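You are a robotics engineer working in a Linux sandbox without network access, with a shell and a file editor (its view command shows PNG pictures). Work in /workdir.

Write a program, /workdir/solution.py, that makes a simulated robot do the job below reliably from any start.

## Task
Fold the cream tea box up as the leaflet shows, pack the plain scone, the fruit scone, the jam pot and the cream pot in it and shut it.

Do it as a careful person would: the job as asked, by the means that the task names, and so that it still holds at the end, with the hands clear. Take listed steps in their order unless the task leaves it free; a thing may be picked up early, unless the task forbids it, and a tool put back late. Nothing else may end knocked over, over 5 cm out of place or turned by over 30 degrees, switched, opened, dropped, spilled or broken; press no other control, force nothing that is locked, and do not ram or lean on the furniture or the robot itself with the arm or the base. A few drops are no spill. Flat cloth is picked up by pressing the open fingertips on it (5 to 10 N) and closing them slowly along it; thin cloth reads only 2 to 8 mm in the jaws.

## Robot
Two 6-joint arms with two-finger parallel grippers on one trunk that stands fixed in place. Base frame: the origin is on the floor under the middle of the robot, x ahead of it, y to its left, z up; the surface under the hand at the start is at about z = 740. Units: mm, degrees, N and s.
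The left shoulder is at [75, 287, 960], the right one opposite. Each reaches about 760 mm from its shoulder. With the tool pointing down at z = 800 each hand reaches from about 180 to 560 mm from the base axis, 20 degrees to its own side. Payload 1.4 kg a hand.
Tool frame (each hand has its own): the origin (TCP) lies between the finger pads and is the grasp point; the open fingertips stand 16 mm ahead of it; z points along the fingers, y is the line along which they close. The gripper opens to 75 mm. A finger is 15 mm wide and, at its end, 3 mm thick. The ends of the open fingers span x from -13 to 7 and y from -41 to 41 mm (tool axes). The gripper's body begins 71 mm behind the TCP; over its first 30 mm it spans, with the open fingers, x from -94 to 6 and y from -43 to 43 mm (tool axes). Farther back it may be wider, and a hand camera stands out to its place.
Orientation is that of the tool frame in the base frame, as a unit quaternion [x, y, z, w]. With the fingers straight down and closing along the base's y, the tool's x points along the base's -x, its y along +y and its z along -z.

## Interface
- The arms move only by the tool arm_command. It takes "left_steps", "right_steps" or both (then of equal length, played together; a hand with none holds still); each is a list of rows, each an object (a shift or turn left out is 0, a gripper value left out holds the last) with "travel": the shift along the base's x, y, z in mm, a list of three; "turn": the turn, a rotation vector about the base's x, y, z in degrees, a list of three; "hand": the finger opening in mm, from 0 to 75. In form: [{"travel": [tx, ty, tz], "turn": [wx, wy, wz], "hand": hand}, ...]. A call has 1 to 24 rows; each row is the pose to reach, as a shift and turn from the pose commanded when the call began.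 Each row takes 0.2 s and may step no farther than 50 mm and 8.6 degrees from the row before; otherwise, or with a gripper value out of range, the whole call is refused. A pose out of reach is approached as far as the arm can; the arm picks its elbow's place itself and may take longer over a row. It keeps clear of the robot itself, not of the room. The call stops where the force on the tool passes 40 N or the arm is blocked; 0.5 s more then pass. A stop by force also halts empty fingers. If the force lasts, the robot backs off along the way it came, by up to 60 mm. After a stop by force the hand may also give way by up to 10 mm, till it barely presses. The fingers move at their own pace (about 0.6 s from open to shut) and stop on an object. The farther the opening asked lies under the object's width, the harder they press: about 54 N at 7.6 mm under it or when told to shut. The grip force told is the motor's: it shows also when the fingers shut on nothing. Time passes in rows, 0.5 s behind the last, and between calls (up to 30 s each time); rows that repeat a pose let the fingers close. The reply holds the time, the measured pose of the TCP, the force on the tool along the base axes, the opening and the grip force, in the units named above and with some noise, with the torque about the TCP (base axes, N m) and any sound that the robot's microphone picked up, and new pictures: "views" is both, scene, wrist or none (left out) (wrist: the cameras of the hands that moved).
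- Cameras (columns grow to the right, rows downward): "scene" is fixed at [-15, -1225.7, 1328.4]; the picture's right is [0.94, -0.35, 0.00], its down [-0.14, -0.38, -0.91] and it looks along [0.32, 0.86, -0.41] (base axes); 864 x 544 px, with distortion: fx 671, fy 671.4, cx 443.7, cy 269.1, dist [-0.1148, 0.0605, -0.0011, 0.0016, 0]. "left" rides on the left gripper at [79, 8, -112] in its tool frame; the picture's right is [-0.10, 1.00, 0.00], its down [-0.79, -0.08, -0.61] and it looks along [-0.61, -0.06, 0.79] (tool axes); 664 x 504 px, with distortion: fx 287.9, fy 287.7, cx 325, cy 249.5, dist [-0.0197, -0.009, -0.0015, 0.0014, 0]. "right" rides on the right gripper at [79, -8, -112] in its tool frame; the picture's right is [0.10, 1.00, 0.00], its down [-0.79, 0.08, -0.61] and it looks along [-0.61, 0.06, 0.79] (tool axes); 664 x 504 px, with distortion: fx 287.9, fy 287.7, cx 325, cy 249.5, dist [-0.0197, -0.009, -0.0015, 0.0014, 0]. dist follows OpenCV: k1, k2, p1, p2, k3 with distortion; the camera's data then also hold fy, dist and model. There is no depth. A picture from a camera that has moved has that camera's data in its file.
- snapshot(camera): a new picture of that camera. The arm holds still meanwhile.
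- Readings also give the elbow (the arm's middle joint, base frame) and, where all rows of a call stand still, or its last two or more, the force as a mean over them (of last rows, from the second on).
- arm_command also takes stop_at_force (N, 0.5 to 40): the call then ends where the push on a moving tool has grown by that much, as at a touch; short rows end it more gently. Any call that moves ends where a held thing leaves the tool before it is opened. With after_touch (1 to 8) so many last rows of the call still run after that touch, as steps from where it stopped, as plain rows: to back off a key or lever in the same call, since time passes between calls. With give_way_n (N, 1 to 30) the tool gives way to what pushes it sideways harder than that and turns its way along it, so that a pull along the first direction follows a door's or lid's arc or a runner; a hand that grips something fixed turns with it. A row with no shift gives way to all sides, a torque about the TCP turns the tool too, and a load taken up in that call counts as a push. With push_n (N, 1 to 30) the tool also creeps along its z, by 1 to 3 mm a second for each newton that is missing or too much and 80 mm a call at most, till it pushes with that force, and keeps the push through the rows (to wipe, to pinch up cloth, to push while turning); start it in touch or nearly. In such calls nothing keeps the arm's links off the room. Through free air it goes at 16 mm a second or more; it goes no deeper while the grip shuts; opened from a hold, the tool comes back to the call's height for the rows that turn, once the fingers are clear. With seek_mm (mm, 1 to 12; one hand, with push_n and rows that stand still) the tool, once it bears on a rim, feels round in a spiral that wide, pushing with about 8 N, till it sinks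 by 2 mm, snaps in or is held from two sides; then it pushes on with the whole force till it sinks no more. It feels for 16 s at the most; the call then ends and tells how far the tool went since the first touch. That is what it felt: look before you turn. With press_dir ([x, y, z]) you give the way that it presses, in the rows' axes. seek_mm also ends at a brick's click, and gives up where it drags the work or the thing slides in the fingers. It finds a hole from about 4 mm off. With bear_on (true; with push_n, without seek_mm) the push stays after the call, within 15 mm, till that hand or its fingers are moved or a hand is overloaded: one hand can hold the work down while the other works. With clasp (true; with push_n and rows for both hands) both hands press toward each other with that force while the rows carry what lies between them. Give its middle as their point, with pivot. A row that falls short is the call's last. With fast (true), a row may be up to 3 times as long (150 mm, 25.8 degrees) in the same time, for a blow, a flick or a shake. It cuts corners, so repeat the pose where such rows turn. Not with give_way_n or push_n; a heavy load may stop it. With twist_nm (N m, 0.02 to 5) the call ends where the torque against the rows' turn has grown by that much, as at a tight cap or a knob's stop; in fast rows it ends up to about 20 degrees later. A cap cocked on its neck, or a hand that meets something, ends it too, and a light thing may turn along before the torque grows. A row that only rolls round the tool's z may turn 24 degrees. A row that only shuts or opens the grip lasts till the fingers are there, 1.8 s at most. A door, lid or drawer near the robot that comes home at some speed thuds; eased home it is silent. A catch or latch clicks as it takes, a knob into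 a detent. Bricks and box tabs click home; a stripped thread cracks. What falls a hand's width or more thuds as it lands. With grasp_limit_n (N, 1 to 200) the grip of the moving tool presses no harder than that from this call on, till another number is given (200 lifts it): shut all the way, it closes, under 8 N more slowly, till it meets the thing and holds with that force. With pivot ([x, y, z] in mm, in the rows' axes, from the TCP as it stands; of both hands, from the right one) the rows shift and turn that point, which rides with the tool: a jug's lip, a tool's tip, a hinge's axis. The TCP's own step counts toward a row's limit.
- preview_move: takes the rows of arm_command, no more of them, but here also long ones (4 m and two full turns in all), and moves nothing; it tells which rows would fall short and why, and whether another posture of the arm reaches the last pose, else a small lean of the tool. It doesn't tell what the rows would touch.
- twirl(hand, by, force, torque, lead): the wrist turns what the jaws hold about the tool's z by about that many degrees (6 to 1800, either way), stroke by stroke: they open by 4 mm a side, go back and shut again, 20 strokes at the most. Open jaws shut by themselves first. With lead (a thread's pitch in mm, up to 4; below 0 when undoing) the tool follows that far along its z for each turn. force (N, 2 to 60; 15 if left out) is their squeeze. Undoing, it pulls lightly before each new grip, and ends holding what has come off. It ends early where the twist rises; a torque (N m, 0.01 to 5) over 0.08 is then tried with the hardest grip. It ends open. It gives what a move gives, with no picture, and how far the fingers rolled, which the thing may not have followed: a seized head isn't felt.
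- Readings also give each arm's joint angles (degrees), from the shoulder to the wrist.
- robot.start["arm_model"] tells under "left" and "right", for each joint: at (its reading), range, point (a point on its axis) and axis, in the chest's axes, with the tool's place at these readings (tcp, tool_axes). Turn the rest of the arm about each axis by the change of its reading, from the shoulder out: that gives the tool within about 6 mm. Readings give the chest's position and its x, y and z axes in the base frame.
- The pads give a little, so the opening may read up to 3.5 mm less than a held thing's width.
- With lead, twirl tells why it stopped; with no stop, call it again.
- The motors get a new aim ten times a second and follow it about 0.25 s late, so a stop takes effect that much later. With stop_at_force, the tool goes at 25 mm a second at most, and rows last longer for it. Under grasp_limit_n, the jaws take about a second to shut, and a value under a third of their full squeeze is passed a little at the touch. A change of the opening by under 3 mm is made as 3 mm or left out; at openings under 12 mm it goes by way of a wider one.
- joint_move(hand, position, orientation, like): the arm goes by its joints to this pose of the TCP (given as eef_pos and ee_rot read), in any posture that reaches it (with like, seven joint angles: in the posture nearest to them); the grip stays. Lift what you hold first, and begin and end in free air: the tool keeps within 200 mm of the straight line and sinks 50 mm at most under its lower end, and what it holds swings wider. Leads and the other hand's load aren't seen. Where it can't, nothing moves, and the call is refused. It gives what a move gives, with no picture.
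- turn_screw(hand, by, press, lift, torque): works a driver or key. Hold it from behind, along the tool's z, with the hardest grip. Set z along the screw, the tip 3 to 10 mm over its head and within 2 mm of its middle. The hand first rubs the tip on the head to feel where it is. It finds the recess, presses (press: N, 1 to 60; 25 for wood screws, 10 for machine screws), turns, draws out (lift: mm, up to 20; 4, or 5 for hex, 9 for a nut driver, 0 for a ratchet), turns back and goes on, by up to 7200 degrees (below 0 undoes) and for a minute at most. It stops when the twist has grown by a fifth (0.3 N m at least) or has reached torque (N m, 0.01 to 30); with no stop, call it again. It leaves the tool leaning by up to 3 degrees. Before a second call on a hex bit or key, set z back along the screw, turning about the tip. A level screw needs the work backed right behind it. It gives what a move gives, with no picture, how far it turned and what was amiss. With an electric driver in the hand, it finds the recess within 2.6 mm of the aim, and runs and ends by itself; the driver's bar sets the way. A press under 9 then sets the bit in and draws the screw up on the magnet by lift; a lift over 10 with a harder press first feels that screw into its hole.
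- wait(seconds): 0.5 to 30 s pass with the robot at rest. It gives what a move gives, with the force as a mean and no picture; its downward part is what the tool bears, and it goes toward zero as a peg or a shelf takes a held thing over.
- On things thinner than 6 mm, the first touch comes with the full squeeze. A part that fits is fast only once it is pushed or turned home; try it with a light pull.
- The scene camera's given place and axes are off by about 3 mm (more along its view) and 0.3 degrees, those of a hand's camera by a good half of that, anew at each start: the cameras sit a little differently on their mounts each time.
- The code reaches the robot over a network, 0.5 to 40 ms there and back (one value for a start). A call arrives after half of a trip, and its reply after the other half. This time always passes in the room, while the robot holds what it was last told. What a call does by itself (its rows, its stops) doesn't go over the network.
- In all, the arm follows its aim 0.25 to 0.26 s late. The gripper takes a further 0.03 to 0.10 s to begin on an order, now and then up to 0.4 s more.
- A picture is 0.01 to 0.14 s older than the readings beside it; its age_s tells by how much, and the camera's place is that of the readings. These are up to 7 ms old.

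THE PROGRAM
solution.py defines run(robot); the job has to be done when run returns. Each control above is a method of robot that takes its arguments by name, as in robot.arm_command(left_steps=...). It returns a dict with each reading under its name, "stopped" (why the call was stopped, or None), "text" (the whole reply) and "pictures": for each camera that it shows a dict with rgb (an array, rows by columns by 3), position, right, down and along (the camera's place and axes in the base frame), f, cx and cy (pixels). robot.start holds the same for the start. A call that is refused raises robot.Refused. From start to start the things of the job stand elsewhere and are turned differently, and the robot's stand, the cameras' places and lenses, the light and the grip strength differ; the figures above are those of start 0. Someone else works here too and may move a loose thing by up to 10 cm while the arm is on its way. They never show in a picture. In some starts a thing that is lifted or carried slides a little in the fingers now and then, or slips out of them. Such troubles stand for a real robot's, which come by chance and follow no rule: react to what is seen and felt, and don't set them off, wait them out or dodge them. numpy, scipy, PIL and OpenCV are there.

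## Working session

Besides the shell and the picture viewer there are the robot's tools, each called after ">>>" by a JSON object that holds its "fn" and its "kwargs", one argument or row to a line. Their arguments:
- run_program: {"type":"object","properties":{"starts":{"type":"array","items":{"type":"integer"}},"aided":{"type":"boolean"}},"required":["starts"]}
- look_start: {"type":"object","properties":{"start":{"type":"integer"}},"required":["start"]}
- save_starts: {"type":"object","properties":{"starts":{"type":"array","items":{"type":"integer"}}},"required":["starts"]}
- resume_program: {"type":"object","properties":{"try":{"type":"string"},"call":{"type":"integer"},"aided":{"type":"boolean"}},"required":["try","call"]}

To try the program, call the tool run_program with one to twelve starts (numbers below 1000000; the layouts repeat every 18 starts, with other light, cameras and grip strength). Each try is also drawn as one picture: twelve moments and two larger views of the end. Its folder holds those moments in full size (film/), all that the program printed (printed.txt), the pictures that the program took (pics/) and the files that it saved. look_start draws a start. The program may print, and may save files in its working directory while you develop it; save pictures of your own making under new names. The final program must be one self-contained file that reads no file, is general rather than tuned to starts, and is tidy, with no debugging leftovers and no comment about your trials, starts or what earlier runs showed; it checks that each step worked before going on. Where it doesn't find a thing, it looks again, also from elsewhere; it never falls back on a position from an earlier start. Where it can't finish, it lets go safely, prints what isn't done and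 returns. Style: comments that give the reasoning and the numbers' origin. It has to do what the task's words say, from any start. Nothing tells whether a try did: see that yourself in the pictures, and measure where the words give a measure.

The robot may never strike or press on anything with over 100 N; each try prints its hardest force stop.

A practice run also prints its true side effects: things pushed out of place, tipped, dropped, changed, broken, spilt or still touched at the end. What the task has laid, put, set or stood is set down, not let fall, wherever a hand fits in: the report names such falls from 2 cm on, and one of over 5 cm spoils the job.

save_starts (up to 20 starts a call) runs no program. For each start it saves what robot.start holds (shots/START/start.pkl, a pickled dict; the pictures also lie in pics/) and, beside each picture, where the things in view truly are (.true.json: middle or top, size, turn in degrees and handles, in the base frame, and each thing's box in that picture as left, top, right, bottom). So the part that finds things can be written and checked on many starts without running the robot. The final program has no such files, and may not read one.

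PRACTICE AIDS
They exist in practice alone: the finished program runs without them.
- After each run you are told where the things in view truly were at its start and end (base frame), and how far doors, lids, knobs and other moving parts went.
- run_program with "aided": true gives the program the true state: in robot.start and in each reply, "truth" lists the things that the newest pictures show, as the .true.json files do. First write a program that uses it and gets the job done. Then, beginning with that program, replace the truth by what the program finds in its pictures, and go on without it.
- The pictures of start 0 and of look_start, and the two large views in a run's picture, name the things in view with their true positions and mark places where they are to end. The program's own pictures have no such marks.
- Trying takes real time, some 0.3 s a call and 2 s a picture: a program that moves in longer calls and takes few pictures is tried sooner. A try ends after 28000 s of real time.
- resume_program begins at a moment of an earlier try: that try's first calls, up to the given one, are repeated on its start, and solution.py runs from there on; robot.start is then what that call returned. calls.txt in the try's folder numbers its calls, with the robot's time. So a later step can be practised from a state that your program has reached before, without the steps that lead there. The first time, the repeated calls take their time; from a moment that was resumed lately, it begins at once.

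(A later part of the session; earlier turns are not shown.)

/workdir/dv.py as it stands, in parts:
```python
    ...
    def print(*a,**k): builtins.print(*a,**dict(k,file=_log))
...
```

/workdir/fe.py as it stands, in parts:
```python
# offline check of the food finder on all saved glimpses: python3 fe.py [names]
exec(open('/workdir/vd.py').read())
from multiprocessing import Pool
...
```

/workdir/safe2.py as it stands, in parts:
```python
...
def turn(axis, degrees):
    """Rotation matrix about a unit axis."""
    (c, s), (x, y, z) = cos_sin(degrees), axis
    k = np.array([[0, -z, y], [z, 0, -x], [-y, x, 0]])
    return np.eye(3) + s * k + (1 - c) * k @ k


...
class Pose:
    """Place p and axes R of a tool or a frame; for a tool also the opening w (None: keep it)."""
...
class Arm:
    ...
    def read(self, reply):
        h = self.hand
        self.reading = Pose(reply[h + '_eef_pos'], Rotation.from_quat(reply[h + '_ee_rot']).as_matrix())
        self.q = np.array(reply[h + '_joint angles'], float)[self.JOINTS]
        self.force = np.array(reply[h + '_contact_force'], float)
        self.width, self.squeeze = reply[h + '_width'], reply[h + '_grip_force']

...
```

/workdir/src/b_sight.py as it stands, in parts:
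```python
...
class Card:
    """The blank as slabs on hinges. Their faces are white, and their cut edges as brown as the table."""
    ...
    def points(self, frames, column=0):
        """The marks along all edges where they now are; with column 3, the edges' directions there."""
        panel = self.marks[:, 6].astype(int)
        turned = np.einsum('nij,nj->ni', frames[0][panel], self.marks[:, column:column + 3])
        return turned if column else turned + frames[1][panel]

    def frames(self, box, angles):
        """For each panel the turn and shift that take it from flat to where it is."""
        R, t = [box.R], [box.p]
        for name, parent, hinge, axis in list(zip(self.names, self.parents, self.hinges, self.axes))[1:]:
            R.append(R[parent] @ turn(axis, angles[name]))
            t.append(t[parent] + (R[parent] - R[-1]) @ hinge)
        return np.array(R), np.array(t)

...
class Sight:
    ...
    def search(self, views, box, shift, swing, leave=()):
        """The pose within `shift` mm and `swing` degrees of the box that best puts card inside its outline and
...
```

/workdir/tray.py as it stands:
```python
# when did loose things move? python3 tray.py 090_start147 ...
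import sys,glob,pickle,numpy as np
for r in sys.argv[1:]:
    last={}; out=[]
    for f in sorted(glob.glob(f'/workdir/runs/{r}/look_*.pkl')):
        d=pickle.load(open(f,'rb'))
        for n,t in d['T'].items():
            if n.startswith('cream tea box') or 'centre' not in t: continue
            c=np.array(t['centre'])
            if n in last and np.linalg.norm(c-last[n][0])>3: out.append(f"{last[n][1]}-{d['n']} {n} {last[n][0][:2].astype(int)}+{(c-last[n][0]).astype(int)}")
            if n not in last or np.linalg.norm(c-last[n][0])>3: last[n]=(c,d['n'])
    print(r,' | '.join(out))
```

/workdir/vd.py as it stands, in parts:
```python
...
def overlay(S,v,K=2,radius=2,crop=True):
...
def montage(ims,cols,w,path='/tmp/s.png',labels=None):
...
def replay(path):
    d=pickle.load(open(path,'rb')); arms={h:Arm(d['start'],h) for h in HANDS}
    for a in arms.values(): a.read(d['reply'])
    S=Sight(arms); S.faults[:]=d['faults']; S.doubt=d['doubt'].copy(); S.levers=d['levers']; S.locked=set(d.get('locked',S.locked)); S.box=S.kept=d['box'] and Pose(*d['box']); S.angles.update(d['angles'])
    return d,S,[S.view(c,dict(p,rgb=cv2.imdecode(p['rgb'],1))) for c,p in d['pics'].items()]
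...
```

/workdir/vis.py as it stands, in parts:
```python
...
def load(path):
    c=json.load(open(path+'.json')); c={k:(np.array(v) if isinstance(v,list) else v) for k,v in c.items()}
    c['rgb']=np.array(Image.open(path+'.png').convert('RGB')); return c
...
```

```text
truly, at the start (base frame, mm): cream tea box middle [479.0, 52.0, 741.0], turned 150.0 degrees; plain scone middle [481.0, 409.0, 760.0], turned -23.0 degrees; cream tea box inside top [478.0, 51.0, 743.0], turned 150.0 degrees; fruit scone middle [398.0, 444.0, 760.0], turned 17.0 degrees; jam pot middle [559.0, -417.0, 760.0], turned -17.0 degrees; cream pot middle [585.0, -331.0, 759.0], turned -17.0 degrees; cream tea box right side middle [388.0, 105.0, 741.0], turned to 0.0 degrees (shut 90.0, open 0.0); cream tea box right front ear middle [445.0, 203.0, 741.0], turned to -0.0 degrees (shut 90.0, open 0.0); cream tea box right back ear middle [333.0, 10.0, 741.0], turned to 0.0 degrees (shut 90.0, open 0.0); cream tea box front wall middle [535.0, 148.0, 741.0], turned to -0.0 degrees (shut 90.0, open 0.0); cream tea box wall top middle [548.0, 169.0, 741.0], turned to 0.0 degrees (shut 90.0, open 0.0); cream tea box inner wall middle [560.0, 190.0, 741.0], turned to 0.0 degrees (shut 90.0, open 0.0); cream tea box lid flap middle [319.0, -222.0, 741.0], turned to 0.0 degrees (shut 90.0, open 0.0); cream tea box back wall middle [423.0, -44.0, 741.0], turned to -0.0 degrees (shut 90.0, open 0.0); scone tray middle [440.0, 426.0, 745.0], turned 67.0 degrees; cream tea box right lid wing middle [286.0, -88.0, 741.0], turned to 0.0 degrees (shut 90.0, open 0.0)
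truly, at the end (base frame, mm): cream tea box middle [392.0, 38.0, 741.0], turned 176.0 degrees; cream tea box inside top [392.0, 36.0, 743.0], turned 176.0 degrees; cream tea box lid middle [392.0, 31.0, 781.0], turned to 95.0 degrees (shut 90.0, open 0.0); cream tea box right lid wing middle [313.0, 39.0, 765.0], turned to 90.2 degrees (shut 90.0, open 0.0); cream tea box right side middle [308.0, 44.0, 763.0], turned to 89.7 degrees (shut 90.0, open 0.0); cream tea box wall top middle [399.0, 124.0, 785.0], turned to 88.7 degrees (shut 90.0, open 0.0); cream tea box inner wall middle [398.0, 120.0, 763.0], turned to 90.3 degrees (shut 90.0, open 0.0); cream tea box lid flap middle [398.0, 115.0, 761.0], turned to 84.6 degrees (shut 90.0, open 0.0); cream tea box front wall middle [399.0, 127.0, 763.0], turned to 89.3 degrees (shut 90.0, open 0.0); cream tea box right back ear middle [327.0, -44.0, 763.0], turned to 89.3 degrees (shut 90.0, open 0.0); cream tea box back wall middle [386.0, -52.0, 763.0], turned to 87.2 degrees (shut 90.0, open 0.0); cream tea box left side middle [476.0, 32.0, 763.0], turned to 90.2 degrees (shut 90.0, open 0.0); preserves tray middle [572.0, -374.0, 745.0], turned -17.0 degrees; scone tray middle [440.0, 427.0, 745.0], turned 67.0 degrees; box leaflet middle [768.0, 114.0, 873.0], turned -80.0 degrees
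truly, parts that move: cream tea box right side turns from 90 (shut) to 0 (open) degrees: 0 at the start, -2 to 146.6 on the way, 89.7 at the end; cream tea box right front ear turns from 90 (shut) to 0 (open) degrees: -0 at the start, -28.2 to 139.9 on the way, 89.5 at the end; cream tea box right back ear turns from 90 (shut) to 0 (open) degrees: 0 at the start, -28.2 to 148.6 on the way, 89.3 at the end; cream tea box front wall turns from 90 (shut) to 0 (open) degrees: -0 at the start, -0.1 to 90.2 on the way, 89.3 at the end; cream tea box wall top turns from 90 (shut) to 0 (open) degrees: 0 at the start, 0 to 97.5 on the way, 88.7 at the end; cream tea box inner wall turns from 90 (shut) to 0 (open) degrees: 0 at the start, 0 to 108.9 on the way, 90.3 at the end; cream tea box lid flap turns from 90 (shut) to 0 (open) degrees: 0 at the start, 0 to 123.8 on the way, 84.6 at the end; cream tea box back wall turns from 90 (shut) to 0 (open) degrees: -0 at the start, -25 to 90.8 on the way, 87.2 at the end
done

start 156: the program ran to its end; ended at 286 s after 185 calls; force stops 0; side effects: none; picture: runs/092_start156/film.png
truly, at the start (base frame, mm): cream tea box middle [419.0, -43.0, 741.0], turned -178.0 degrees; plain scone middle [363.0, 320.0, 760.0], turned 107.0 degrees; cream tea box inside top [419.0, -44.0, 743.0], turned -178.0 degrees; fruit scone middle [390.0, 234.0, 760.0], turned 147.0 degrees; jam pot middle [436.0, -469.0, 760.0], turned -161.0 degrees; cream pot middle [466.0, -554.0, 759.0], turned -161.0 degrees; cream tea box right front ear middle [310.0, 67.0, 741.0], turned to -0.0 degrees (shut 90.0, open 0.0); cream tea box wall top middle [415.0, 93.0, 741.0], turned to 0.0 degrees (shut 90.0, open 0.0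); cream tea box front wall middle [416.0, 68.0, 741.0], turned to -0.0 degrees (shut 90.0, open 0.0); cream tea box inner wall middle [414.0, 117.0, 741.0], turned to 0.0 degrees (shut 90.0, open 0.0); cream tea box right back ear middle [318.0, -156.0, 741.0], turned to 0.0 degrees (shut 90.0, open 0.0); cream tea box right lid wing middle [331.0, -265.0, 741.0], turned to 0.0 degrees (shut 90.0, open 0.0); cream tea box right side middle [314.0, -46.0, 741.0], turned to 0.0 degrees (shut 90.0, open 0.0); cream tea box lid middle [427.0, -259.0, 741.0], turned to 0.0 degrees (shut 90.0, open 0.0); cream tea box back wall middle [423.0, -153.0, 741.0], turned to -0.0 degrees (shut 90.0, open 0.0); cream tea box left front ear middle [521.0, 74.0, 741.0], turned to -0.0 degrees (shut 90.0, open 0.0)
truly, at the end (base frame, mm): cream tea box middle [391.0, -27.0, 741.0], turned 179.0 degrees; plain scone middle [363.0, 320.0, 760.0], turned 107.0 degrees; cream tea box inside top [391.0, -29.0, 743.0], turned 179.0 degrees; fruit scone middle [390.0, 234.0, 760.0], turned 147.0 degrees; jam pot middle [436.0, -469.0, 760.0], turned -161.0 degrees; cream pot middle [466.0, -554.0, 759.0], turned -161.0 degrees; cream tea box right back ear middle [284.0, -135.0, 742.0], turned to 0.9 degrees (shut 90.0, open 0.0); cream tea box wall top middle [393.0, 109.0, 742.0], turned to -0.2 degrees (shut 90.0, open 0.0); cream tea box front wall middle [393.0, 84.0, 742.0], turned to 0.9 degrees (shut 90.0, open 0.0); cream tea box inner wall middle [394.0, 133.0, 743.0], turned to 0.4 degrees (shut 90.0, open 0.0); cream tea box right front ear middle [287.0, 88.0, 742.0], turned to 0.0 degrees (shut 90.0, open 0.0); cream tea box right lid wing middle [292.0, -245.0, 742.0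], turned to 0.1 degrees (shut 90.0, open 0.0); cream tea box back wall middle [389.0, -138.0, 742.0], turned to 0.1 degrees (shut 90.0, open 0.0); cream tea box right side middle [285.0, -25.0, 742.0], turned to 0.0 degrees (shut 90.0, open 0.0); cream tea box left front ear middle [497.0, 84.0, 748.0], turned to 0.8 degrees (shut 90.0, open 0.0); cream tea box lid middle [388.0, -243.0, 742.0], turned to -0.1 degrees (shut 90.0, open 0.0)
truly, parts that move: cream tea box right front ear turns from 90 (shut) to 0 (open) degrees: -0 at the start, -0.1 to -0 on the way, 0 at the end; cream tea box wall top turns from 90 (shut) to 0 (open) degrees: 0 at the start, -0.2 to 0 on the way, -0.2 at the end; cream tea box front wall turns from 90 (shut) to 0 (open) degrees: -0 at the start, -0 to 3.6 on the way, 0.9 at the end; cream tea box inner wall turns from 90 (shut) to 0 (open) degrees: 0 at the start, 0 to 0.5 on the way, 0.4 at the end; cream tea box right back ear turns from 90 (shut) to 0 (open) degrees: 0 at the start, 0 to 0.9 on the way, 0.9 at the end; cream tea box right lid wing turns from 90 (shut) to 0 (open) degrees: 0 at the start, 0 to 0.1 on the way, 0.1 at the end; cream tea box right side turns from 90 (shut) to 0 (open) degrees: 0 at the start, -0.1 to 6.3 on the way, 0 at the end; cream tea box lid turns from 90 (shut) to 0 (open) degrees: 0 at the start, -0.1 to 0 on the way, -0.1 at the end
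FAILED Trouble('could not raise the near side')

start 159: the program ran to its end; ended at 844 s after 544 calls; force stops 0; side effects: none; picture: runs/092_start159/film.png
truly, at the start (base frame, mm): cream tea box middle [349.0, 75.0, 741.0], turned -160.0 degrees; plain scone middle [282.0, 422.0, 760.0], turned 167.0 degrees; cream tea box inside top [350.0, 74.0, 743.0], turned -160.0 degrees; fruit scone middle [370.0, 402.0, 760.0], turned -153.0 degrees; jam pot middle [317.0, -351.0, 760.0], turned -123.0 degrees; cream pot middle [392.0, -400.0, 759.0], turned -123.0 degrees; cream tea box front wall middle [312.0, 180.0, 741.0], turned to -0.0 degrees (shut 90.0, open 0.0); cream tea box wall top middle [304.0, 203.0, 741.0], turned to 0.0 degrees (shut 90.0, open 0.0); cream tea box inner wall middle [296.0, 226.0, 741.0], turned to 0.0 degrees (shut 90.0, open 0.0); cream tea box left front ear middle [411.0, 217.0, 741.0], turned to -0.0 degrees (shut 90.0, open 0.0); cream tea box left side middle [449.0, 111.0, 741.0], turned to 0.0 degrees (shut 90.0, open 0.0); cream tea box right front ear middle [212.0, 146.0, 741.0], turned to -0.0 degrees (shut 90.0, open 0.0); cream tea box right back ear middle [287.0, -64.0, 741.0], turned to 0.0 degrees (shut 90.0, open 0.0); cream tea box right side middle [250.0, 40.0, 741.0], turned to 0.0 degrees (shut 90.0, open 0.0); cream tea box back wall middle [387.0, -29.0, 741.0], turned to -0.0 degrees (shut 90.0, open 0.0); cream tea box right lid wing middle [333.0, -163.0, 741.0], turned to 0.0 degrees (shut 90.0, open 0.0)
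truly, at the end (base frame, mm): cream tea box middle [384.0, 60.0, 741.0], turned 179.0 degrees; plain scone middle [282.0, 422.0, 760.0], turned 167.0 degrees; cream tea box inside top [384.0, 58.0, 743.0], turned 179.0 degrees; fruit scone middle [370.0, 402.0, 760.0], turned -153.0 degrees; jam pot middle [317.0, -351.0, 760.0], turned -123.0 degrees; cream pot middle [392.0, -400.0, 759.0], turned -123.0 degrees; scone tray middle [326.0, 412.0, 745.0], turned -103.0 degrees; cream tea box lid flap middle [382.0, -166.0, 914.0], turned to 59.0 degrees (shut 90.0, open 0.0); cream tea box right lid wing middle [303.0, -105.0, 847.0], turned to 89.7 degrees (shut 90.0, open 0.0); cream tea box lid middle [382.0, -116.0, 834.0], turned to 5.9 degrees (shut 90.0, open 0.0); preserves tray middle [354.0, -376.0, 745.0], turned -123.0 degrees; cream tea box front wall middle [385.0, 149.0, 763.0], turned to 89.3 degrees (shut 90.0, open 0.0); cream tea box wall top middle [385.0, 146.0, 785.0], turned to 88.4 degrees (shut 90.0, open 0.0); cream tea box inner wall middle [385.0, 142.0, 764.0], turned to 90.6 degrees (shut 90.0, open 0.0); cream tea box back wall middle [383.0, -45.0, 756.0], turned to 43.0 degrees (shut 90.0, open 0.0); cream tea box right back ear middle [324.0, -26.0, 763.0], turned to 87.8 degrees (shut 90.0, open 0.0)
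truly, parts that move: cream tea box front wall turns from 90 (shut) to 0 (open) degrees: -0 at the start, -0.1 to 90.3 on the way, 89.3 at the end; cream tea box wall top turns from 90 (shut) to 0 (open) degrees: 0 at the start, 0 to 97.6 on the way, 88.4 at the end; cream tea box inner wall turns from 90 (shut) to 0 (open) degrees: 0 at the start, 0 to 109.4 on the way, 90.6 at the end; cream tea box left front ear turns from 90 (shut) to 0 (open) degrees: -0 at the start, -26.6 to 143.6 on the way, 89.5 at the end; cream tea box left side turns from 90 (shut) to 0 (open) degrees: 0 at the start, 0 to 145.6 on the way, 90.3 at the end; cream tea box right front ear turns from 90 (shut) to 0 (open) degrees: -0 at the start, -27.9 to 144.1 on the way, 89.5 at the end; cream tea box right back ear turns from 90 (shut) to 0 (open) degrees: 0 at the start, -27.9 to 148.1 on the way, 87.8 at the end; cream tea box right side turns from 90 (shut) to 0 (open) degrees: 0 at the start, -0.1 to 146.4 on the way, 89.5 at the end
FAILED Trouble('could not pack the plain scone')

start 161: the program ran to its end; ended at 987 s after 591 calls; force stops 0; side effects: ct tray b was pushed out of place; picture: runs/092_start161/film.png
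truly, at the start (base frame, mm): cream tea box middle [371.0, 101.0, 741.0], turned -174.0 degrees; plain scone middle [483.0, 448.0, 760.0], turned 44.0 degrees; cream tea box inside top [371.0, 99.0, 743.0], turned -174.0 degrees; fruit scone middle [419.0, 386.0, 760.0], turned 84.0 degrees; jam pot middle [398.0, -328.0, 760.0], turned 144.0 degrees; cream pot middle [344.0, -401.0, 759.0], turned 144.0 degrees; cream tea box front wall middle [360.0, 211.0, 741.0], turned to -0.0 degrees (shut 90.0, open 0.0); cream tea box wall top middle [358.0, 236.0, 741.0], turned to 0.0 degrees (shut 90.0, open 0.0); cream tea box inner wall middle [355.0, 260.0, 741.0], turned to 0.0 degrees (shut 90.0, open 0.0); cream tea box right front ear middle [255.0, 203.0, 741.0], turned to -0.0 degrees (shut 90.0, open 0.0); cream tea box left front ear middle [465.0, 223.0, 741.0], turned to -0.0 degrees (shut 90.0, open 0.0); cream tea box right side middle [266.0, 90.0, 741.0], turned to 0.0 degrees (shut 90.0, open 0.0); cream tea box left side middle [476.0, 111.0, 741.0], turned to 0.0 degrees (shut 90.0, open 0.0); cream tea box right back ear middle [276.0, -19.0, 741.0], turned to 0.0 degrees (shut 90.0, open 0.0); cream tea box right lid wing middle [296.0, -127.0, 741.0], turned to 0.0 degrees (shut 90.0, open 0.0); cream tea box back wall middle [381.0, -10.0, 741.0], turned to -0.0 degrees (shut 90.0, open 0.0)
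truly, at the end (base frame, mm): cream tea box inside top [392.0, 88.0, 743.0], turned 176.0 degrees; cream tea box lid middle [391.0, 83.0, 781.0], turned to 95.0 degrees (shut 90.0, open 0.0); cream tea box right lid wing middle [312.0, 91.0, 765.0], turned to 89.9 degrees (shut 90.0, open 0.0); cream tea box right side middle [308.0, 96.0, 763.0], turned to 89.9 degrees (shut 90.0, open 0.0); cream tea box wall top middle [398.0, 176.0, 785.0], turned to 88.2 degrees (shut 90.0, open 0.0); cream tea box inner wall middle [397.0, 172.0, 764.0], turned to 90.8 degrees (shut 90.0, open 0.0); cream tea box lid flap middle [397.0, 168.0, 761.0], turned to 84.6 degrees (shut 90.0, open 0.0); cream tea box front wall middle [398.0, 179.0, 763.0], turned to 89.3 degrees (shut 90.0, open 0.0); cream tea box right back ear middle [326.0, 8.0, 763.0], turned to 89.3 degrees (shut 90.0, open 0.0); cream tea box back wall middle [386.0, 0.0, 763.0], turned to 87.2 degrees (shut 90.0, open 0.0); cream tea box left side middle [476.0, 84.0, 763.0], turned to 89.6 degrees (shut 90.0, open 0.0); box leaflet middle [642.0, 36.0, 873.0], turned -92.0 degrees; preserves tray middle [365.0, -422.0, 745.0], turned 142.0 degrees; scone tray middle [451.0, 417.0, 745.0], turned 134.0 degrees
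truly, parts that move: cream tea box front wall turns from 90 (shut) to 0 (open) degrees: -0 at the start, -0.1 to 90.1 on the way, 89.3 at the end; cream tea box wall top turns from 90 (shut) to 0 (open) degrees: 0 at the start, 0 to 97.5 on the way, 88.2 at the end; cream tea box inner wall turns from 90 (shut) to 0 (open) degrees: 0 at the start, 0 to 110.9 on the way, 90.8 at the end; cream tea box right front ear turns from 90 (shut) to 0 (open) degrees: -0 at the start, -27.9 to 141.9 on the way, 89.5 at the end; cream tea box left front ear turns from 90 (shut) to 0 (open) degrees: -0 at the start, -30 to 145.3 on the way, 89.5 at the end; cream tea box right side turns from 90 (shut) to 0 (open) degrees: 0 at the start, -0.1 to 146.3 on the way, 89.9 at the end; cream tea box left side turns from 90 (shut) to 0 (open) degrees: 0 at the start, 0 to 147.1 on the way, 89.6 at the end; cream tea box right back ear turns from 90 (shut) to 0 (open) degrees: 0 at the start, -27.9 to 149.1 on the way, 89.3 at the end
done

start 164: the program ran to its end; ended at 1027 s after 605 calls; force stops 0; side effects: none; picture: runs/092_start164/film.png
truly, at the start (base frame, mm): cream tea box middle [458.0, 111.0, 741.0], turned 142.0 degrees; plain scone middle [541.0, 491.0, 760.0], turned 151.0 degrees; cream tea box inside top [457.0, 109.0, 743.0], turned 142.0 degrees; fruit scone middle [620.0, 447.0, 760.0], turned -169.0 degrees; jam pot middle [561.0, -283.0, 760.0], turned 177.0 degrees; cream pot middle [555.0, -373.0, 759.0], turned 177.0 degrees; cream tea box right side middle [374.0, 175.0, 741.0], turned to 0.0 degrees (shut 90.0, open 0.0); cream tea box right front ear middle [443.0, 264.0, 741.0], turned to 0.0 degrees (shut 90.0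, open 0.0); cream tea box right back ear middle [307.0, 88.0, 741.0], turned to 0.0 degrees (shut 90.0, open 0.0); cream tea box front wall middle [525.0, 198.0, 741.0], turned to -0.0 degrees (shut 90.0, open 0.0); cream tea box wall top middle [541.0, 218.0, 741.0], turned to -0.0 degrees (shut 90.0, open 0.0); cream tea box back wall middle [390.0, 23.0, 741.0], turned to -0.0 degrees (shut 90.0, open 0.0); cream tea box inner wall middle [556.0, 237.0, 741.0], turned to 0.0 degrees (shut 90.0, open 0.0); preserves tray middle [558.0, -328.0, 745.0], turned 177.0 degrees; cream tea box right lid wing middle [247.0, -4.0, 741.0], turned to 0.0 degrees (shut 90.0, open 0.0); cream tea box left side middle [541.0, 46.0, 741.0], turned to 0.0 degrees (shut 90.0, open 0.0)
truly, at the end (base frame, mm): cream tea box inside top [395.0, 30.0, 743.0], turned 175.0 degrees; cream tea box lid middle [395.0, 25.0, 781.0], turned to 95.0 degrees (shut 90.0, open 0.0); cream tea box right lid wing middle [316.0, 34.0, 765.0], turned to 89.5 degrees (shut 90.0, open 0.0); cream tea box right side middle [312.0, 39.0, 763.0], turned to 90.1 degrees (shut 90.0, open 0.0); cream tea box wall top middle [403.0, 117.0, 785.0], turned to 87.3 degrees (shut 90.0, open 0.0); cream tea box inner wall middle [402.0, 113.0, 764.0], turned to 91.7 degrees (shut 90.0, open 0.0); cream tea box lid flap middle [402.0, 109.0, 761.0], turned to 84.6 degrees (shut 90.0, open 0.0); cream tea box front wall middle [403.0, 121.0, 763.0], turned to 89.3 degrees (shut 90.0, open 0.0); cream tea box right back ear middle [329.0, -49.0, 763.0], turned to 89.4 degrees (shut 90.0, open 0.0); cream tea box back wall middle [388.0, -58.0, 763.0], turned to 87.2 degrees (shut 90.0, open 0.0); cream tea box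 left side middle [479.0, 24.0, 763.0], turned to 90.1 degrees (shut 90.0, open 0.0); preserves tray middle [559.0, -339.0, 745.0], turned 179.0 degrees; box leaflet middle [770.0, 119.0, 873.0], turned -99.0 degrees
truly, parts that move: cream tea box right side turns from 90 (shut) to 0 (open) degrees: 0 at the start, -0.7 to 146.3 on the way, 90.1 at the end; cream tea box right front ear turns from 90 (shut) to 0 (open) degrees: 0 at the start, -27.9 to 138.7 on the way, 89.5 at the end; cream tea box right back ear turns from 90 (shut) to 0 (open) degrees: 0 at the start, -27.9 to 146.8 on the way, 89.4 at the end; cream tea box front wall turns from 90 (shut) to 0 (open) degrees: -0 at the start, -0.1 to 90 on the way, 89.3 at the end; cream tea box wall top turns from 90 (shut) to 0 (open) degrees: -0 at the start, -0 to 97.6 on the way, 87.3 at the end; cream tea box back wall turns from 90 (shut) to 0 (open) degrees: -0 at the start, -25.2 to 90.8 on the way, 87.2 at the end; cream tea box inner wall turns from 90 (shut) to 0 (open) degrees: 0 at the start, 0 to 108.5 on the way, 91.7 at the end; cream tea box right lid wing turns from 90 (shut) to 0 (open) degrees: 0 at the start, 0 to 154.1 on the way, 89.5 at the end
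done

start 168: the program ran to its end; ended at 1101 s after 623 calls; force stops 0; side effects: none; picture: runs/092_start168/film.png
truly, at the start (base frame, mm): cream tea box middle [392.0, 103.0, 741.0], turned 156.0 degrees; plain scone middle [343.0, 360.0, 760.0], turned -109.0 degrees; cream tea box inside top [391.0, 101.0, 743.0], turned 156.0 degrees; fruit scone middle [372.0, 445.0, 760.0], turned -69.0 degrees; jam pot middle [427.0, -396.0, 760.0], turned -71.0 degrees; cream pot middle [512.0, -366.0, 759.0], turned -71.0 degrees; cream tea box right side middle [295.0, 145.0, 741.0], turned to 0.0 degrees (shut 90.0, open 0.0); cream tea box right front ear middle [340.0, 248.0, 741.0], turned to -0.0 degrees (shut 90.0, open 0.0); cream tea box front wall middle [436.0, 204.0, 741.0], turned to -0.0 degrees (shut 90.0, open 0.0); cream tea box wall top middle [446.0, 227.0, 741.0], turned to -0.0 degrees (shut 90.0, open 0.0); cream tea box inner wall middle [456.0, 249.0, 741.0], turned to 0.0 degrees (shut 90.0, open 0.0); cream tea box right back ear middle [251.0, 44.0, 741.0], turned to 0.0 degrees (shut 90.0, open 0.0); cream tea box left side middle [489.0, 60.0, 741.0], turned to 0.0 degrees (shut 90.0, open 0.0); cream tea box back wall middle [348.0, 1.0, 741.0], turned to -0.0 degrees (shut 90.0, open 0.0); cream tea box left front ear middle [534.0, 164.0, 741.0], turned to -0.0 degrees (shut 90.0, open 0.0); preserves tray middle [469.0, -381.0, 745.0], turned -71.0 degrees
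truly, at the end (base frame, mm): cream tea box inside top [383.0, 46.0, 743.0], turned 180.0 degrees; cream tea box lid middle [383.0, 40.0, 781.0], turned to 95.0 degrees (shut 90.0, open 0.0); cream tea box right lid wing middle [304.0, 43.0, 765.0], turned to 90.2 degrees (shut 90.0, open 0.0); cream tea box wall top middle [383.0, 133.0, 785.0], turned to 88.7 degrees (shut 90.0, open 0.0); cream tea box right side middle [299.0, 48.0, 763.0], turned to 89.6 degrees (shut 90.0, open 0.0); cream tea box right front ear middle [326.0, 133.0, 763.0], turned to 89.5 degrees (shut 90.0, open 0.0); cream tea box inner wall middle [383.0, 130.0, 763.0], turned to 90.4 degrees (shut 90.0, open 0.0); cream tea box lid flap middle [383.0, 125.0, 761.0], turned to 84.5 degrees (shut 90.0, open 0.0); cream tea box front wall middle [383.0, 137.0, 763.0], turned to 89.3 degrees (shut 90.0, open 0.0); cream tea box right back ear middle [323.0, -38.0, 763.0], turned to 89.3 degrees (shut 90.0, open 0.0); cream tea box back wall middle [383.0, -43.0, 763.0], turned to 87.2 degrees (shut 90.0, open 0.0); cream tea box left lid wing middle [462.0, 42.0, 765.0], turned to 91.3 degrees (shut 90.0, open 0.0); cream tea box left side middle [467.0, 47.0, 763.0], turned to 90.3 degrees (shut 90.0, open 0.0); preserves tray middle [469.0, -381.0, 745.0], turned -71.0 degrees; scone tray middle [357.0, 402.0, 745.0], turned -19.0 degrees; box leaflet middle [724.0, 130.0, 873.0], turned -91.0 degrees
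truly, parts that move: cream tea box right side turns from 90 (shut) to 0 (open) degrees: 0 at the start, 0 to 146.3 on the way, 89.6 at the end; cream tea box right front ear turns from 90 (shut) to 0 (open) degrees: -0 at the start, -27.9 to 137.5 on the way, 89.5 at the end; cream tea box front wall turns from 90 (shut) to 0 (open) degrees: -0 at the start, -0.1 to 90 on the way, 89.3 at the end; cream tea box wall top turns from 90 (shut) to 0 (open) degrees: -0 at the start, -0 to 97.6 on the way, 88.7 at the end; cream tea box inner wall turns from 90 (shut) to 0 (open) degrees: 0 at the start, 0 to 111.2 on the way, 90.4 at the end; cream tea box right back ear turns from 90 (shut) to 0 (open) degrees: 0 at the start, -27.9 to 148.3 on the way, 89.3 at the end; cream tea box left side turns from 90 (shut) to 0 (open) degrees: 0 at the start, 0 to 146 on the way, 90.3 at the end; cream tea box back wall turns from 90 (shut) to 0 (open) degrees: -0 at the start, -24.5 to 90.8 on the way, 87.2 at the end
done
```

```bash
cd /workdir && echo 153; python3 lg.py 092_start153 395 440; echo; echo 156; python3 lg.py 092_start156; echo; echo 159; python3 lg.py 092_start159 380 450; echo; echo 161; python3 tray.py 092_start161 | cut -c1-500; python3 lg.py 092_start161 0 130
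```

```text
153
395 i [90 91] (394,92) -3.9 RBE=87/88 BW=20/20~ LID=-1/-1 RW=91/90 | 395 RAISE_WALL | held BW=91~ LID=18 | 411 i [90 91] (392,91) -4.0 BW=47/44~ LID=1/6 | 416 see plain [464 459 745] 0.95 | 416 CARRY plain scone | 420 see plain [465 462 745] 0.99 | 422 see plain [465 462 745] 0.98 | 425 bear z 79 w 39.5 [10 -1 -16] tilt 0 | 426 bear z 82 w 39.5 [5 -3 -16] tilt 1 | 429 carry [54 82] (392,92) -3.9 | 430 bear z 82 w 39.5 [5 -3 -17] tilt 1 | 431 bear z 38 w 39.5 [5 -2 -16] tilt 1 | 432 bear z 27 w 34.2 [4 -2 -9] tilt 0 | pack the plain scone: the plain scone is not in the hand | 435 see plain [423 126 743] 0.86 | 438 see fruit [543 422 745] 0.94 | 438 CARRY fruit scone

156
12 survey (434,-38) 2.2 edge 222 [1.3 -1.3 1.7] [-1.5 0.4 1.1] | 12 PEEL | 12 SLIDE [401 -22] | 23 i [89 87] (406,-26) -0.1 | floor 2.2 | held | held RS=6 LS=46 BW=13 | 49 i [92 88] (406,-26) -0.5 LS=16/17 LFE=3/1? LBE=3/0 LW=3/1 | 49 SWEEP far side left 43 146 4 | 53 a [72 38] (403,12) -0.0 LS=21/17 | 60 i [54 27] (426,-31) -0.5 LS=90/17 LFE=18/1? LBE=10/0 | 60 TIP left 1 45 46 | 64 a [64 54] box[407.8 -21 ] -0.5 LS=92/17 LFE=19/1 | 71 i [77 86] (406,-25) -0.6 RS=5/1 LS=87/17? LFE=18/1 LBE=1/0? | 71 TIP left 1 45 46 | 75 a [65 58] (407,-23) -0.5 RS=0/1 LS=86/17 LFE=18/1 | held LS=17 LFE=1 | 90 i [78 86] (407,-24) -0.5 LFE=16/1 | 90 TIP left 1 45 46 | 94 a [63 58] (407,-23) -0.5 LS=86/17 LFE=16/1 | held LS=17 LFE=1 | 109 i [78 88] (408,-24) -0.5 LFE=12/1 | 109 TIP left 1 45 46 | 113 a [64 55] (408,-23) -0.5 LS=86/17 LFE=13/1 | held LS=17 LFE=1 | 128 i [78 87] (408,-24) -0.6 LFE=11/1 | 128 TIP left 1 45 46 | 132 a [64 56] (407,-23) -0.6 LS=86/17 LFE=12/1 | held LS=17 LFE=1 | 147 i [78 87] (408,-23) -0.7 LFE=10/1 | 147 TIP left 1 45 46 | 151 a [63 57] box[408.2 -23 ] -0.7 LS=86/17 LFE=11/1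 | held LS=17 LFE=1 | 166 i [78 87] (408,-23) -0.6 RS=3/0 LFE=10/1 | 166 TIP left 1 45 46 | 170 a [61 58] (408,-23) -0.7 LS=86/17 LFE=11/1 | held LS=17 LFE=1 | 185 i [76 90] (408,-23) -0.7 RS=0/0 LFE=10/1 RW=-3/0 | whole(d) | <run_path>.Trouble: could not raise the near side

159
390 i [82 84] (383,61) -0.2 RBE=84/88 LBE=100/94? BW=2/8~ LID=-3/2 FL=18/18? | 390 SWEEP flap right 34 94 | 394 a [16 38] (383,60) -0.3 LBE=100/94 BW=5/-6 | held BW=-5 FL=102 | 406 i [89 88] (383,59) -0.2 RBE=86/88 LBE=96/94? BW=0/2~ LID=-1/4 FL=59/59 | 406 LIFT_LID | 410 a [71 87] (383,59) -0.3 LID=-1/4 | held BW=58~ RW=90 | 425 i [90 89] (383,58) -0.5 LBE=93/94? BW=21/20~ LID=-2/-1 RW=90/90 | 425 RAISE_WALL | 429 a [89 45] (383,58) -0.4 BW=21/13~ LID=-2/8~ | held BW=90~ LID=18 | 441 i [88 90] (384,56) -0.7 BW=47/43~ LID=2/6 | 446 see plain [360 400 745] 0.78 | 449 see plain None 0.13

161
092_start161 4-206 jam pot [ 398 -328]+[ -5 -55   0] | 4-206 cream pot [ 344 -401]+[ -6 -53   0] | 8-331 preserves tray [ 371 -364]+[ -6 -58   0] | 4-486 plain scone [483 448]+[ -52 -337   54] | 486-492 plain scone [431 111]+[ -2   3 -56] | 4-508 fruit scone [419 386]+[ -53 -267   55] | 508-514 fruit scone [366 119]+[ -2   1 -57] | 206-535 jam pot [ 393 -383]+[ 30 433  54] | 535-541 jam pot [423  50]+[  1   0 -56] | 206-560 cream pot [ 338 -454]+[ 20 510  54] | 560-566 cream pot [358  56]+[  2  
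12 survey (370,103) 5.7 edge 207 [1 -1.6 -0.1] [0.6 -0 -1.9] | 12 PEEL | 12 SLIDE [389 98] | 23 i [87 85] (381,98) 2.0 | floor 0.6 | held LS=27 BW=8 | held RS=5 LS=46 BW=16 | 49 i [85 90] (383,98) 1.5 LS=16/18? LW=3/0? | 49 SWEEP far side left 43 146 4 | held LS=147 LFE=-30 LBE=-30 | 65 i [90 90] (382,99) 2.1 LS=88/87 LFE=-14/-14 LBE=-13/-14 | 65 TIP left 1 45 46 | held RS=46 BW=16 | 84 i [91 89] (382,96) 2.1 RS=19/18 | 84 SWEEP near side right 43 150 4 | 88 a [89 62] (383,96) 2.1 RS=16/18 | held RS=146 RFE=-28 RBE=-28 | 100 i [92 92] (384,96) 2.4 RS=88/87 RFE=-14/-13 RBE=-13/-13 | 100 EARS left [-1, 1] 142 | held RFE=142 | held LS=79 RFE=84 LFE=145 | 120 i [90 83] box[383.8 95 ] 2.4 RS=83/82 LS=81/79? RFE=85/84 LFE=87/86 | 120 TIP right -1 -62 33 | held RS=89 FW=33
```

```bash
cd /workdir && python3 lg.py 092_start161 120 210; echo; python3 lg.py 092_start159 446 480 | cut -c1-2500; echo; grep -n -A8 "^49 .*SWEEP" runs/092_start156/log.txt | cut -c1-220; sed -n 49,62p runs/092_start156/calls.txt
```

```text
120 i [90 83] box[383.8 95 ] 2.4 RS=83/82 LS=81/79? RFE=85/84 LFE=87/86 | 120 TIP right -1 -62 33 | held RS=89 FW=33 | 139 i [90 82] (382,97) 2.4 RS=88/87 FW=12/13 | 139 NUDGE 1 0 | 153 i [92 89] box[383.4 97 ] 2.5 LS=89/88? | 153 ROLL 12 2 | ! 171 ['heard: click, click'] | 180 i [89 86] (383,97) 2.3 RFE=86/90 LFE=87/90 FW=90/89 WT=81/82 IW=99/97 | 180 SEAT | 184 a [85 85] (383,97) 2.2 LW=6/0? | 192 i [88 88] box[382.1 97 ] 2.3 RFE=90/90 LFE=90/90 WT=88/89 IW=91/90 | 192 EARS right [1, -1] 146 | 192 HAUL [386 26] | 206 i [89 87] (386,28) 1.1 | 206 HAUL [386 26] | 210 a [79 87] (386,28) 1.1 LBE=-15/-14?

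446 see plain [360 400 745] 0.78 | 449 see plain None 0.13 | 452 see plain [277 420 745] 0.98 | 452 CARRY plain scone | ! 453 pv ["left: row 5 (the arm would meet the robot's body; 29.0 mm and 0.0 degrees | ! 454 pv ["left: row 7 (the arm would meet the robot's body; 30.0 mm and 0.0 degrees | ! 456 pv ["left: row 7 (the arm would meet the robot's body; 27.0 mm and 0.0 degrees | 460 see plain [274 418 745] 0.98 | 462 see plain [275 418 745] 0.98 | ! 463 ["left OOR: row 6 (the arm would meet the robot's body; 4.0 mm and 0.0 degrees)"] | pack the plain scone: the left hand could not get there | 466 see plain [360 401 745] 0.78 | 469 see plain None 0.15 | 472 see plain [276 420 745] 0.97 | 472 CARRY plain scone | ! 473 pv ["left: row 5 (the arm would meet the robot's body; 29.0 mm and 0.0 degrees | ! 474 pv ["left: row 7 (the arm would meet the robot's body; 30.0 mm and 0.0 degrees | ! 475 pv ["left: row 7 (the arm would meet the robot's body; 29.0 mm and 0.0 degrees | ! 476 pv ["left: row 7 (the arm would meet the robot's body; 27.0 mm and 0.0 degrees | 480 see plain [274 418 745] 0.97

11:49 75s SWEEP far side left 43 146 4
12-53 79s    approach  [72 38] box[403.8  12.5] -0.0 err[-2. 36.] 0.0 LS=21/17
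13-raise the far side: the box has been moved
14-60 87s    inspect  [54 27] box[426.3 -31.8] -0.5 err[20.6 -8.3] -0.4 LS=90/17 LFE=18/1? LBE=10/0
15-60 87s TIP left 1 45 46
16-64 92s    approach  [64 54] box[407.8 -21. ] -0.5 err[2.1 2.5] -0.4 LS=92/17 LFE=19/1
17-raise the near side: the box has been moved
18-71 100s    inspect  [77 86] box[406.9 -25.4] -0.6 err[ 1.2 -1.9] -0.6 RS=5/1 LS=87/17? LFE=18/1 LBE=1/0?
19-71 100s TIP left 1 45 46
49 74.8 s snapshot
50 75.8 s preview_move
51 79.4 s arm_command
52 79.4 s snapshot
53 79.4 s snapshot
54 80.8 s arm_command
55 81.9 s arm_command
56 83.6 s arm_command
57 83.6 s preview_move
58 87.2 s arm_command
59 87.2 s snapshot
60 87.2 s snapshot
61 88.1 s preview_move
62 91.6 s arm_command
```

```bash
cd /workdir && cat > /tmp/a.py <<'E'
exec(open('/workdir/vd.py').read())
ims=[]
for n in (53,60):
    d,S,V=replay(f'runs/092_start156/look_{n:04d}.pkl'); print(n,S.box.p,S.box.yaw,d['creases'])
    print(' search',[(b.p,round(b.yaw,1),round(s,2)) for b,s in (S.search(V,S.box,120,21,d['creases']),S.search(V,S.box,10,3,d['creases']))])
    for v in V: ims.append(overlay(S,v,1,crop=False))
montage(ims,2,600)
E
python3 /tmp/a.py
```

```text
53 [406.9  -26.07 740.  ] -0.5094017542081475 ()
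 search [(array([401.9 ,  33.93, 740.  ]), 0.2, np.float64(0.31)), (array([404.4 , -16.07, 740.  ]), -0.5, np.float64(0.28))]
60 [403.76  12.5  740.  ] -0.03567428539706626 ('far side', 'far front ear', 'far back ear')
 search [(array([426.26, -32.5 , 740.  ]), -0.8, np.float64(0.22)), (array([423.76,  -2.5 , 740.  ]), -3.0, np.float64(0.12))]
```

View /tmp/s.png

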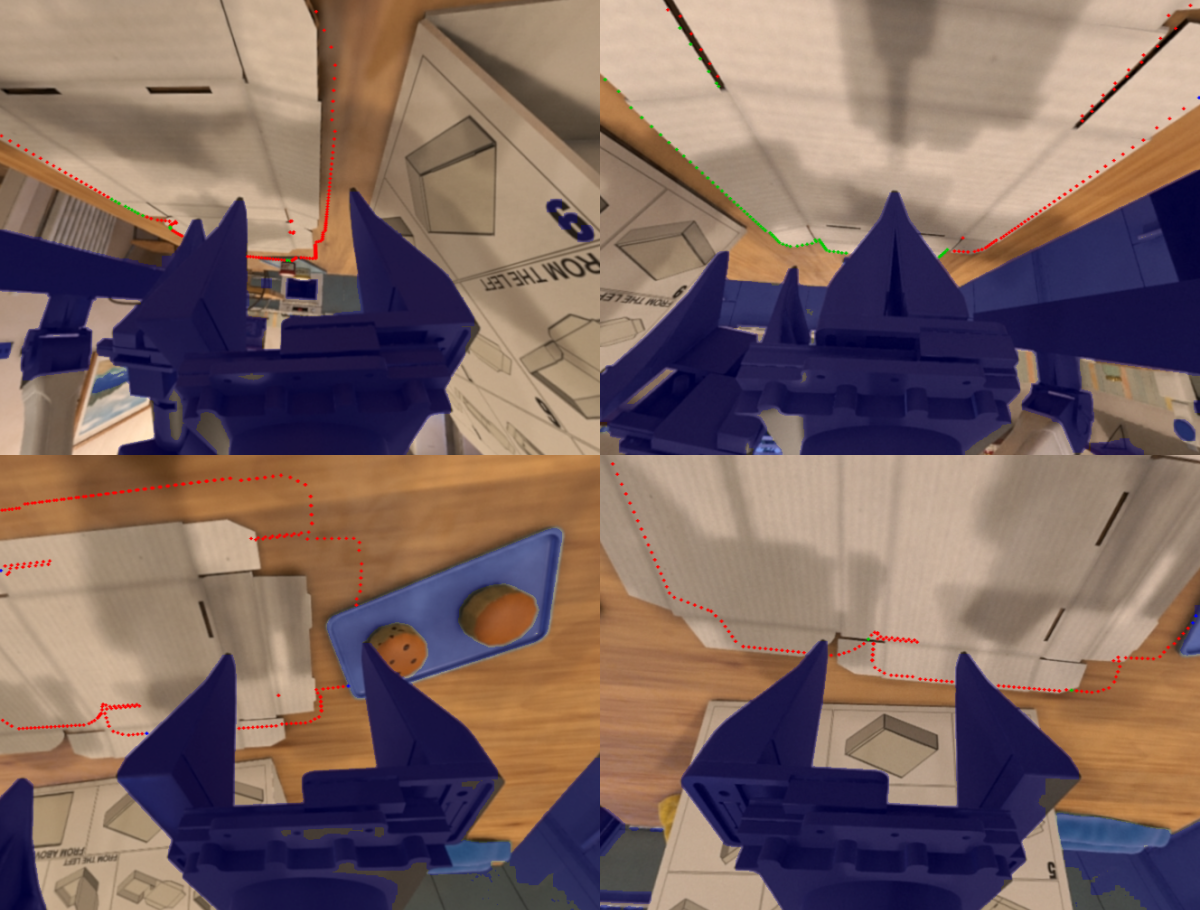

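```bash
cd /workdir && python3 - <<'E'
import glob,re,numpy as np
ins=[];app=[]
for f in sorted(glob.glob('runs/08[0-9]*/log.txt')+glob.glob('runs/09*/log.txt')):
    L=open(f).read().split('\n')
    for i,l in enumerate(L):
        m=re.match(r'(\d+) \d+s +(inspect|approach|carry) (FAILED)? ?\[([ \d]+)\] box.*err\[(.*?)\] (\S+)',l)
        if not m: continue
        sh=[int(x) for x in m[4].split()]; e=np.array([float(x) for x in m[5].split()])
        (ins if m[2]=='inspect' else app).append((min(sh),max(sh),np.linalg.norm(e),f[5:17],m[1],m[3] or ''))
        if 'has been moved' in L[i+1]: print('moved',f[5:17],l[:110])
ins.sort(); print(len(ins),'inspect lowest',[(a,b,round(e),r,n,F) for a,b,e,r,n,F in ins[:22]])
print('worst err',[(a,b,round(e),r,n,F) for a,b,e,r,n,F in sorted(ins,key=lambda x:-x[2])[:8]])
print(len(app),'approach worst err',[(a,b,round(e),r,n,F) for a,b,e,r,n,F in sorted(app,key=lambda x:-x[2])[:12]], 'failed',sum(1 for a in app if a[5]))
E
```

```text
moved 090_start149 373 671s    approach  [52 58] box[382.1 -18.8] 1.4 err[  4.5 -66.3] 0.7 LW=76/85?
moved 090_start154 369 674s    approach  [51 36] box[392.4  -6.4] -4.5 err[ -3.4 -49.9] -2.0 RW=94/90?
moved 090_start157 357 656s    approach  [51 21] box[397.9  -6. ] -3.8 err[ -1.9 -41. ] -1.5 BW=21/10~ LID=-2/11~ RW=85/90?
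moved 090_start160 432 748s    approach  [59 12] box[381.9  -6.3] -4.3 err[ -3.8 -42.3] -1.1 LW=100/94?
moved 092_start156 53 79s    approach  [72 38] box[403.8  12.5] -0.0 err[-2. 36.] 0.0 LS=21/17
moved 092_start156 64 92s    approach  [64 54] box[407.8 -21. ] -0.5 err[2.1 2.5] -0.4 LS=92/17 LFE=19/1
870 inspect lowest [(1, 76, 13, '081_start110', '313', ''), (2, 73, 16, '081_start110', '281', ''), (3, 6, 4, '081_start115', '56', 'FAILED'), (3, 77, 16, '081_start110', '297', ''), (4, 4, 4, '081_start115', '53', 'FAILED'), (8, 9, 6, '081_start123', '610', 'FAILED'), (8, 14, 4, '081_start115', '49', 'FAILED'), (11, 27, 6, '085_start128', '580', 'FAILED'), (27, 54, 22, '092_start156', '60', ''), (35, 56, 2, '085_start133', '49', ''), (42, 52, 3, '090_start150', '557', ''), (45, 59, 7, '087_start131', '321', ''), (47, 59, 0, '081_start123', '423', ''), (50, 63, 3, '081_start123', '614', ''), (51, 54, 7, '092_start149', '528', ''), (51, 59, 5, '090_start144', '495', ''), (52, 54, 1, '092_start153', '533', ''), (53, 54, 0, '085_start134', '559', ''), (53, 54, 3, '090_start158', '508', ''), (53, 57, 4, '081_start113', '343', ''), (53, 64, 2, '090_start154', '514', ''), (53, 67, 4, '090_start157', '505', '')]
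worst err [(27, 54, 22, '092_start156', '60', ''), (3, 77, 16, '081_start110', '297', ''), (2, 73, 16, '081_start110', '281', ''), (54, 56, 13, '090_start147', '491', ''), (1, 76, 13, '081_start110', '313', ''), (56, 60, 12, '092_start147', '550', ''), (66, 67, 7, '087_start131', '355', ''), (51, 54, 7, '092_start149', '528', '')]
931 approach worst err [(52, 58, 66, '090_start149', '373', ''), (36, 51, 50, '090_start154', '369', ''), (12, 59, 42, '090_start160', '432', ''), (21, 51, 41, '090_start157', '357', ''), (38, 72, 36, '092_start156', '53', ''), (72, 78, 9, '085_start128', '67', ''), (51, 84, 8, '087_start131', '378', ''), (73, 79, 8, '092_start149', '278', ''), (50, 84, 8, '088_start131', '367', ''), (81, 82, 7, '087_start131', '325', ''), (75, 85, 7, '087_start131', '302', ''), (62, 89, 7, '087_start131', '278', '')] failed 4
```

```bash
cd /workdir && cat > rm.py <<'E'
# room maps of runs: python3 rm.py 092_start161:192 ...
exec(open('/workdir/vd.py').read())
ims=[];lab=[]
for a in sys.argv[1:]:
    r,n=(a.split(':')+['12'])[:2]; d=pickle.load(open(f'runs/{r}/ck_{int(n):04d}.pkl','rb')); f=d['room']['free']; G=Pose(*d['gauge'])
    im=np.stack([np.clip(128-4*f,0,255)*(f<0)+60*(f>=0),np.clip(f*2,0,160),np.clip(f*2,0,160)],-1).astype(np.uint8)
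    im=cv2.resize(im,None,fx=2,fy=2,interpolation=cv2.INTER_NEAREST); px=lambda p:(int((p[1]+630)/1.5),int((p[0]-150)/1.5))
    c=Card(); 
    for p in c.points(c.frames(Pose(*d['box']),d['angles'])): cv2.circle(im,px(p),0,(255,255,255),-1)
    for k,t in d['T'].items():
        if not k.startswith('cream tea') and 'size' in t:
            R=turn(Z,t['yaw']); s=np.array(t['size'])/2
            cv2.polylines(im,[np.array([px(G.at(t['centre']+R@(s*(i,j,0)))) for i,j in((1,1),(1,-1),(-1,-1),(-1,1))])],True,(255,255,0))
    ims.append(im); lab.append(a)
montage(ims,2,640,labels=lab)
E
python3 rm.py 092_start161:192 092_start153 092_start147 092_start146
```

```text
(no output)
```

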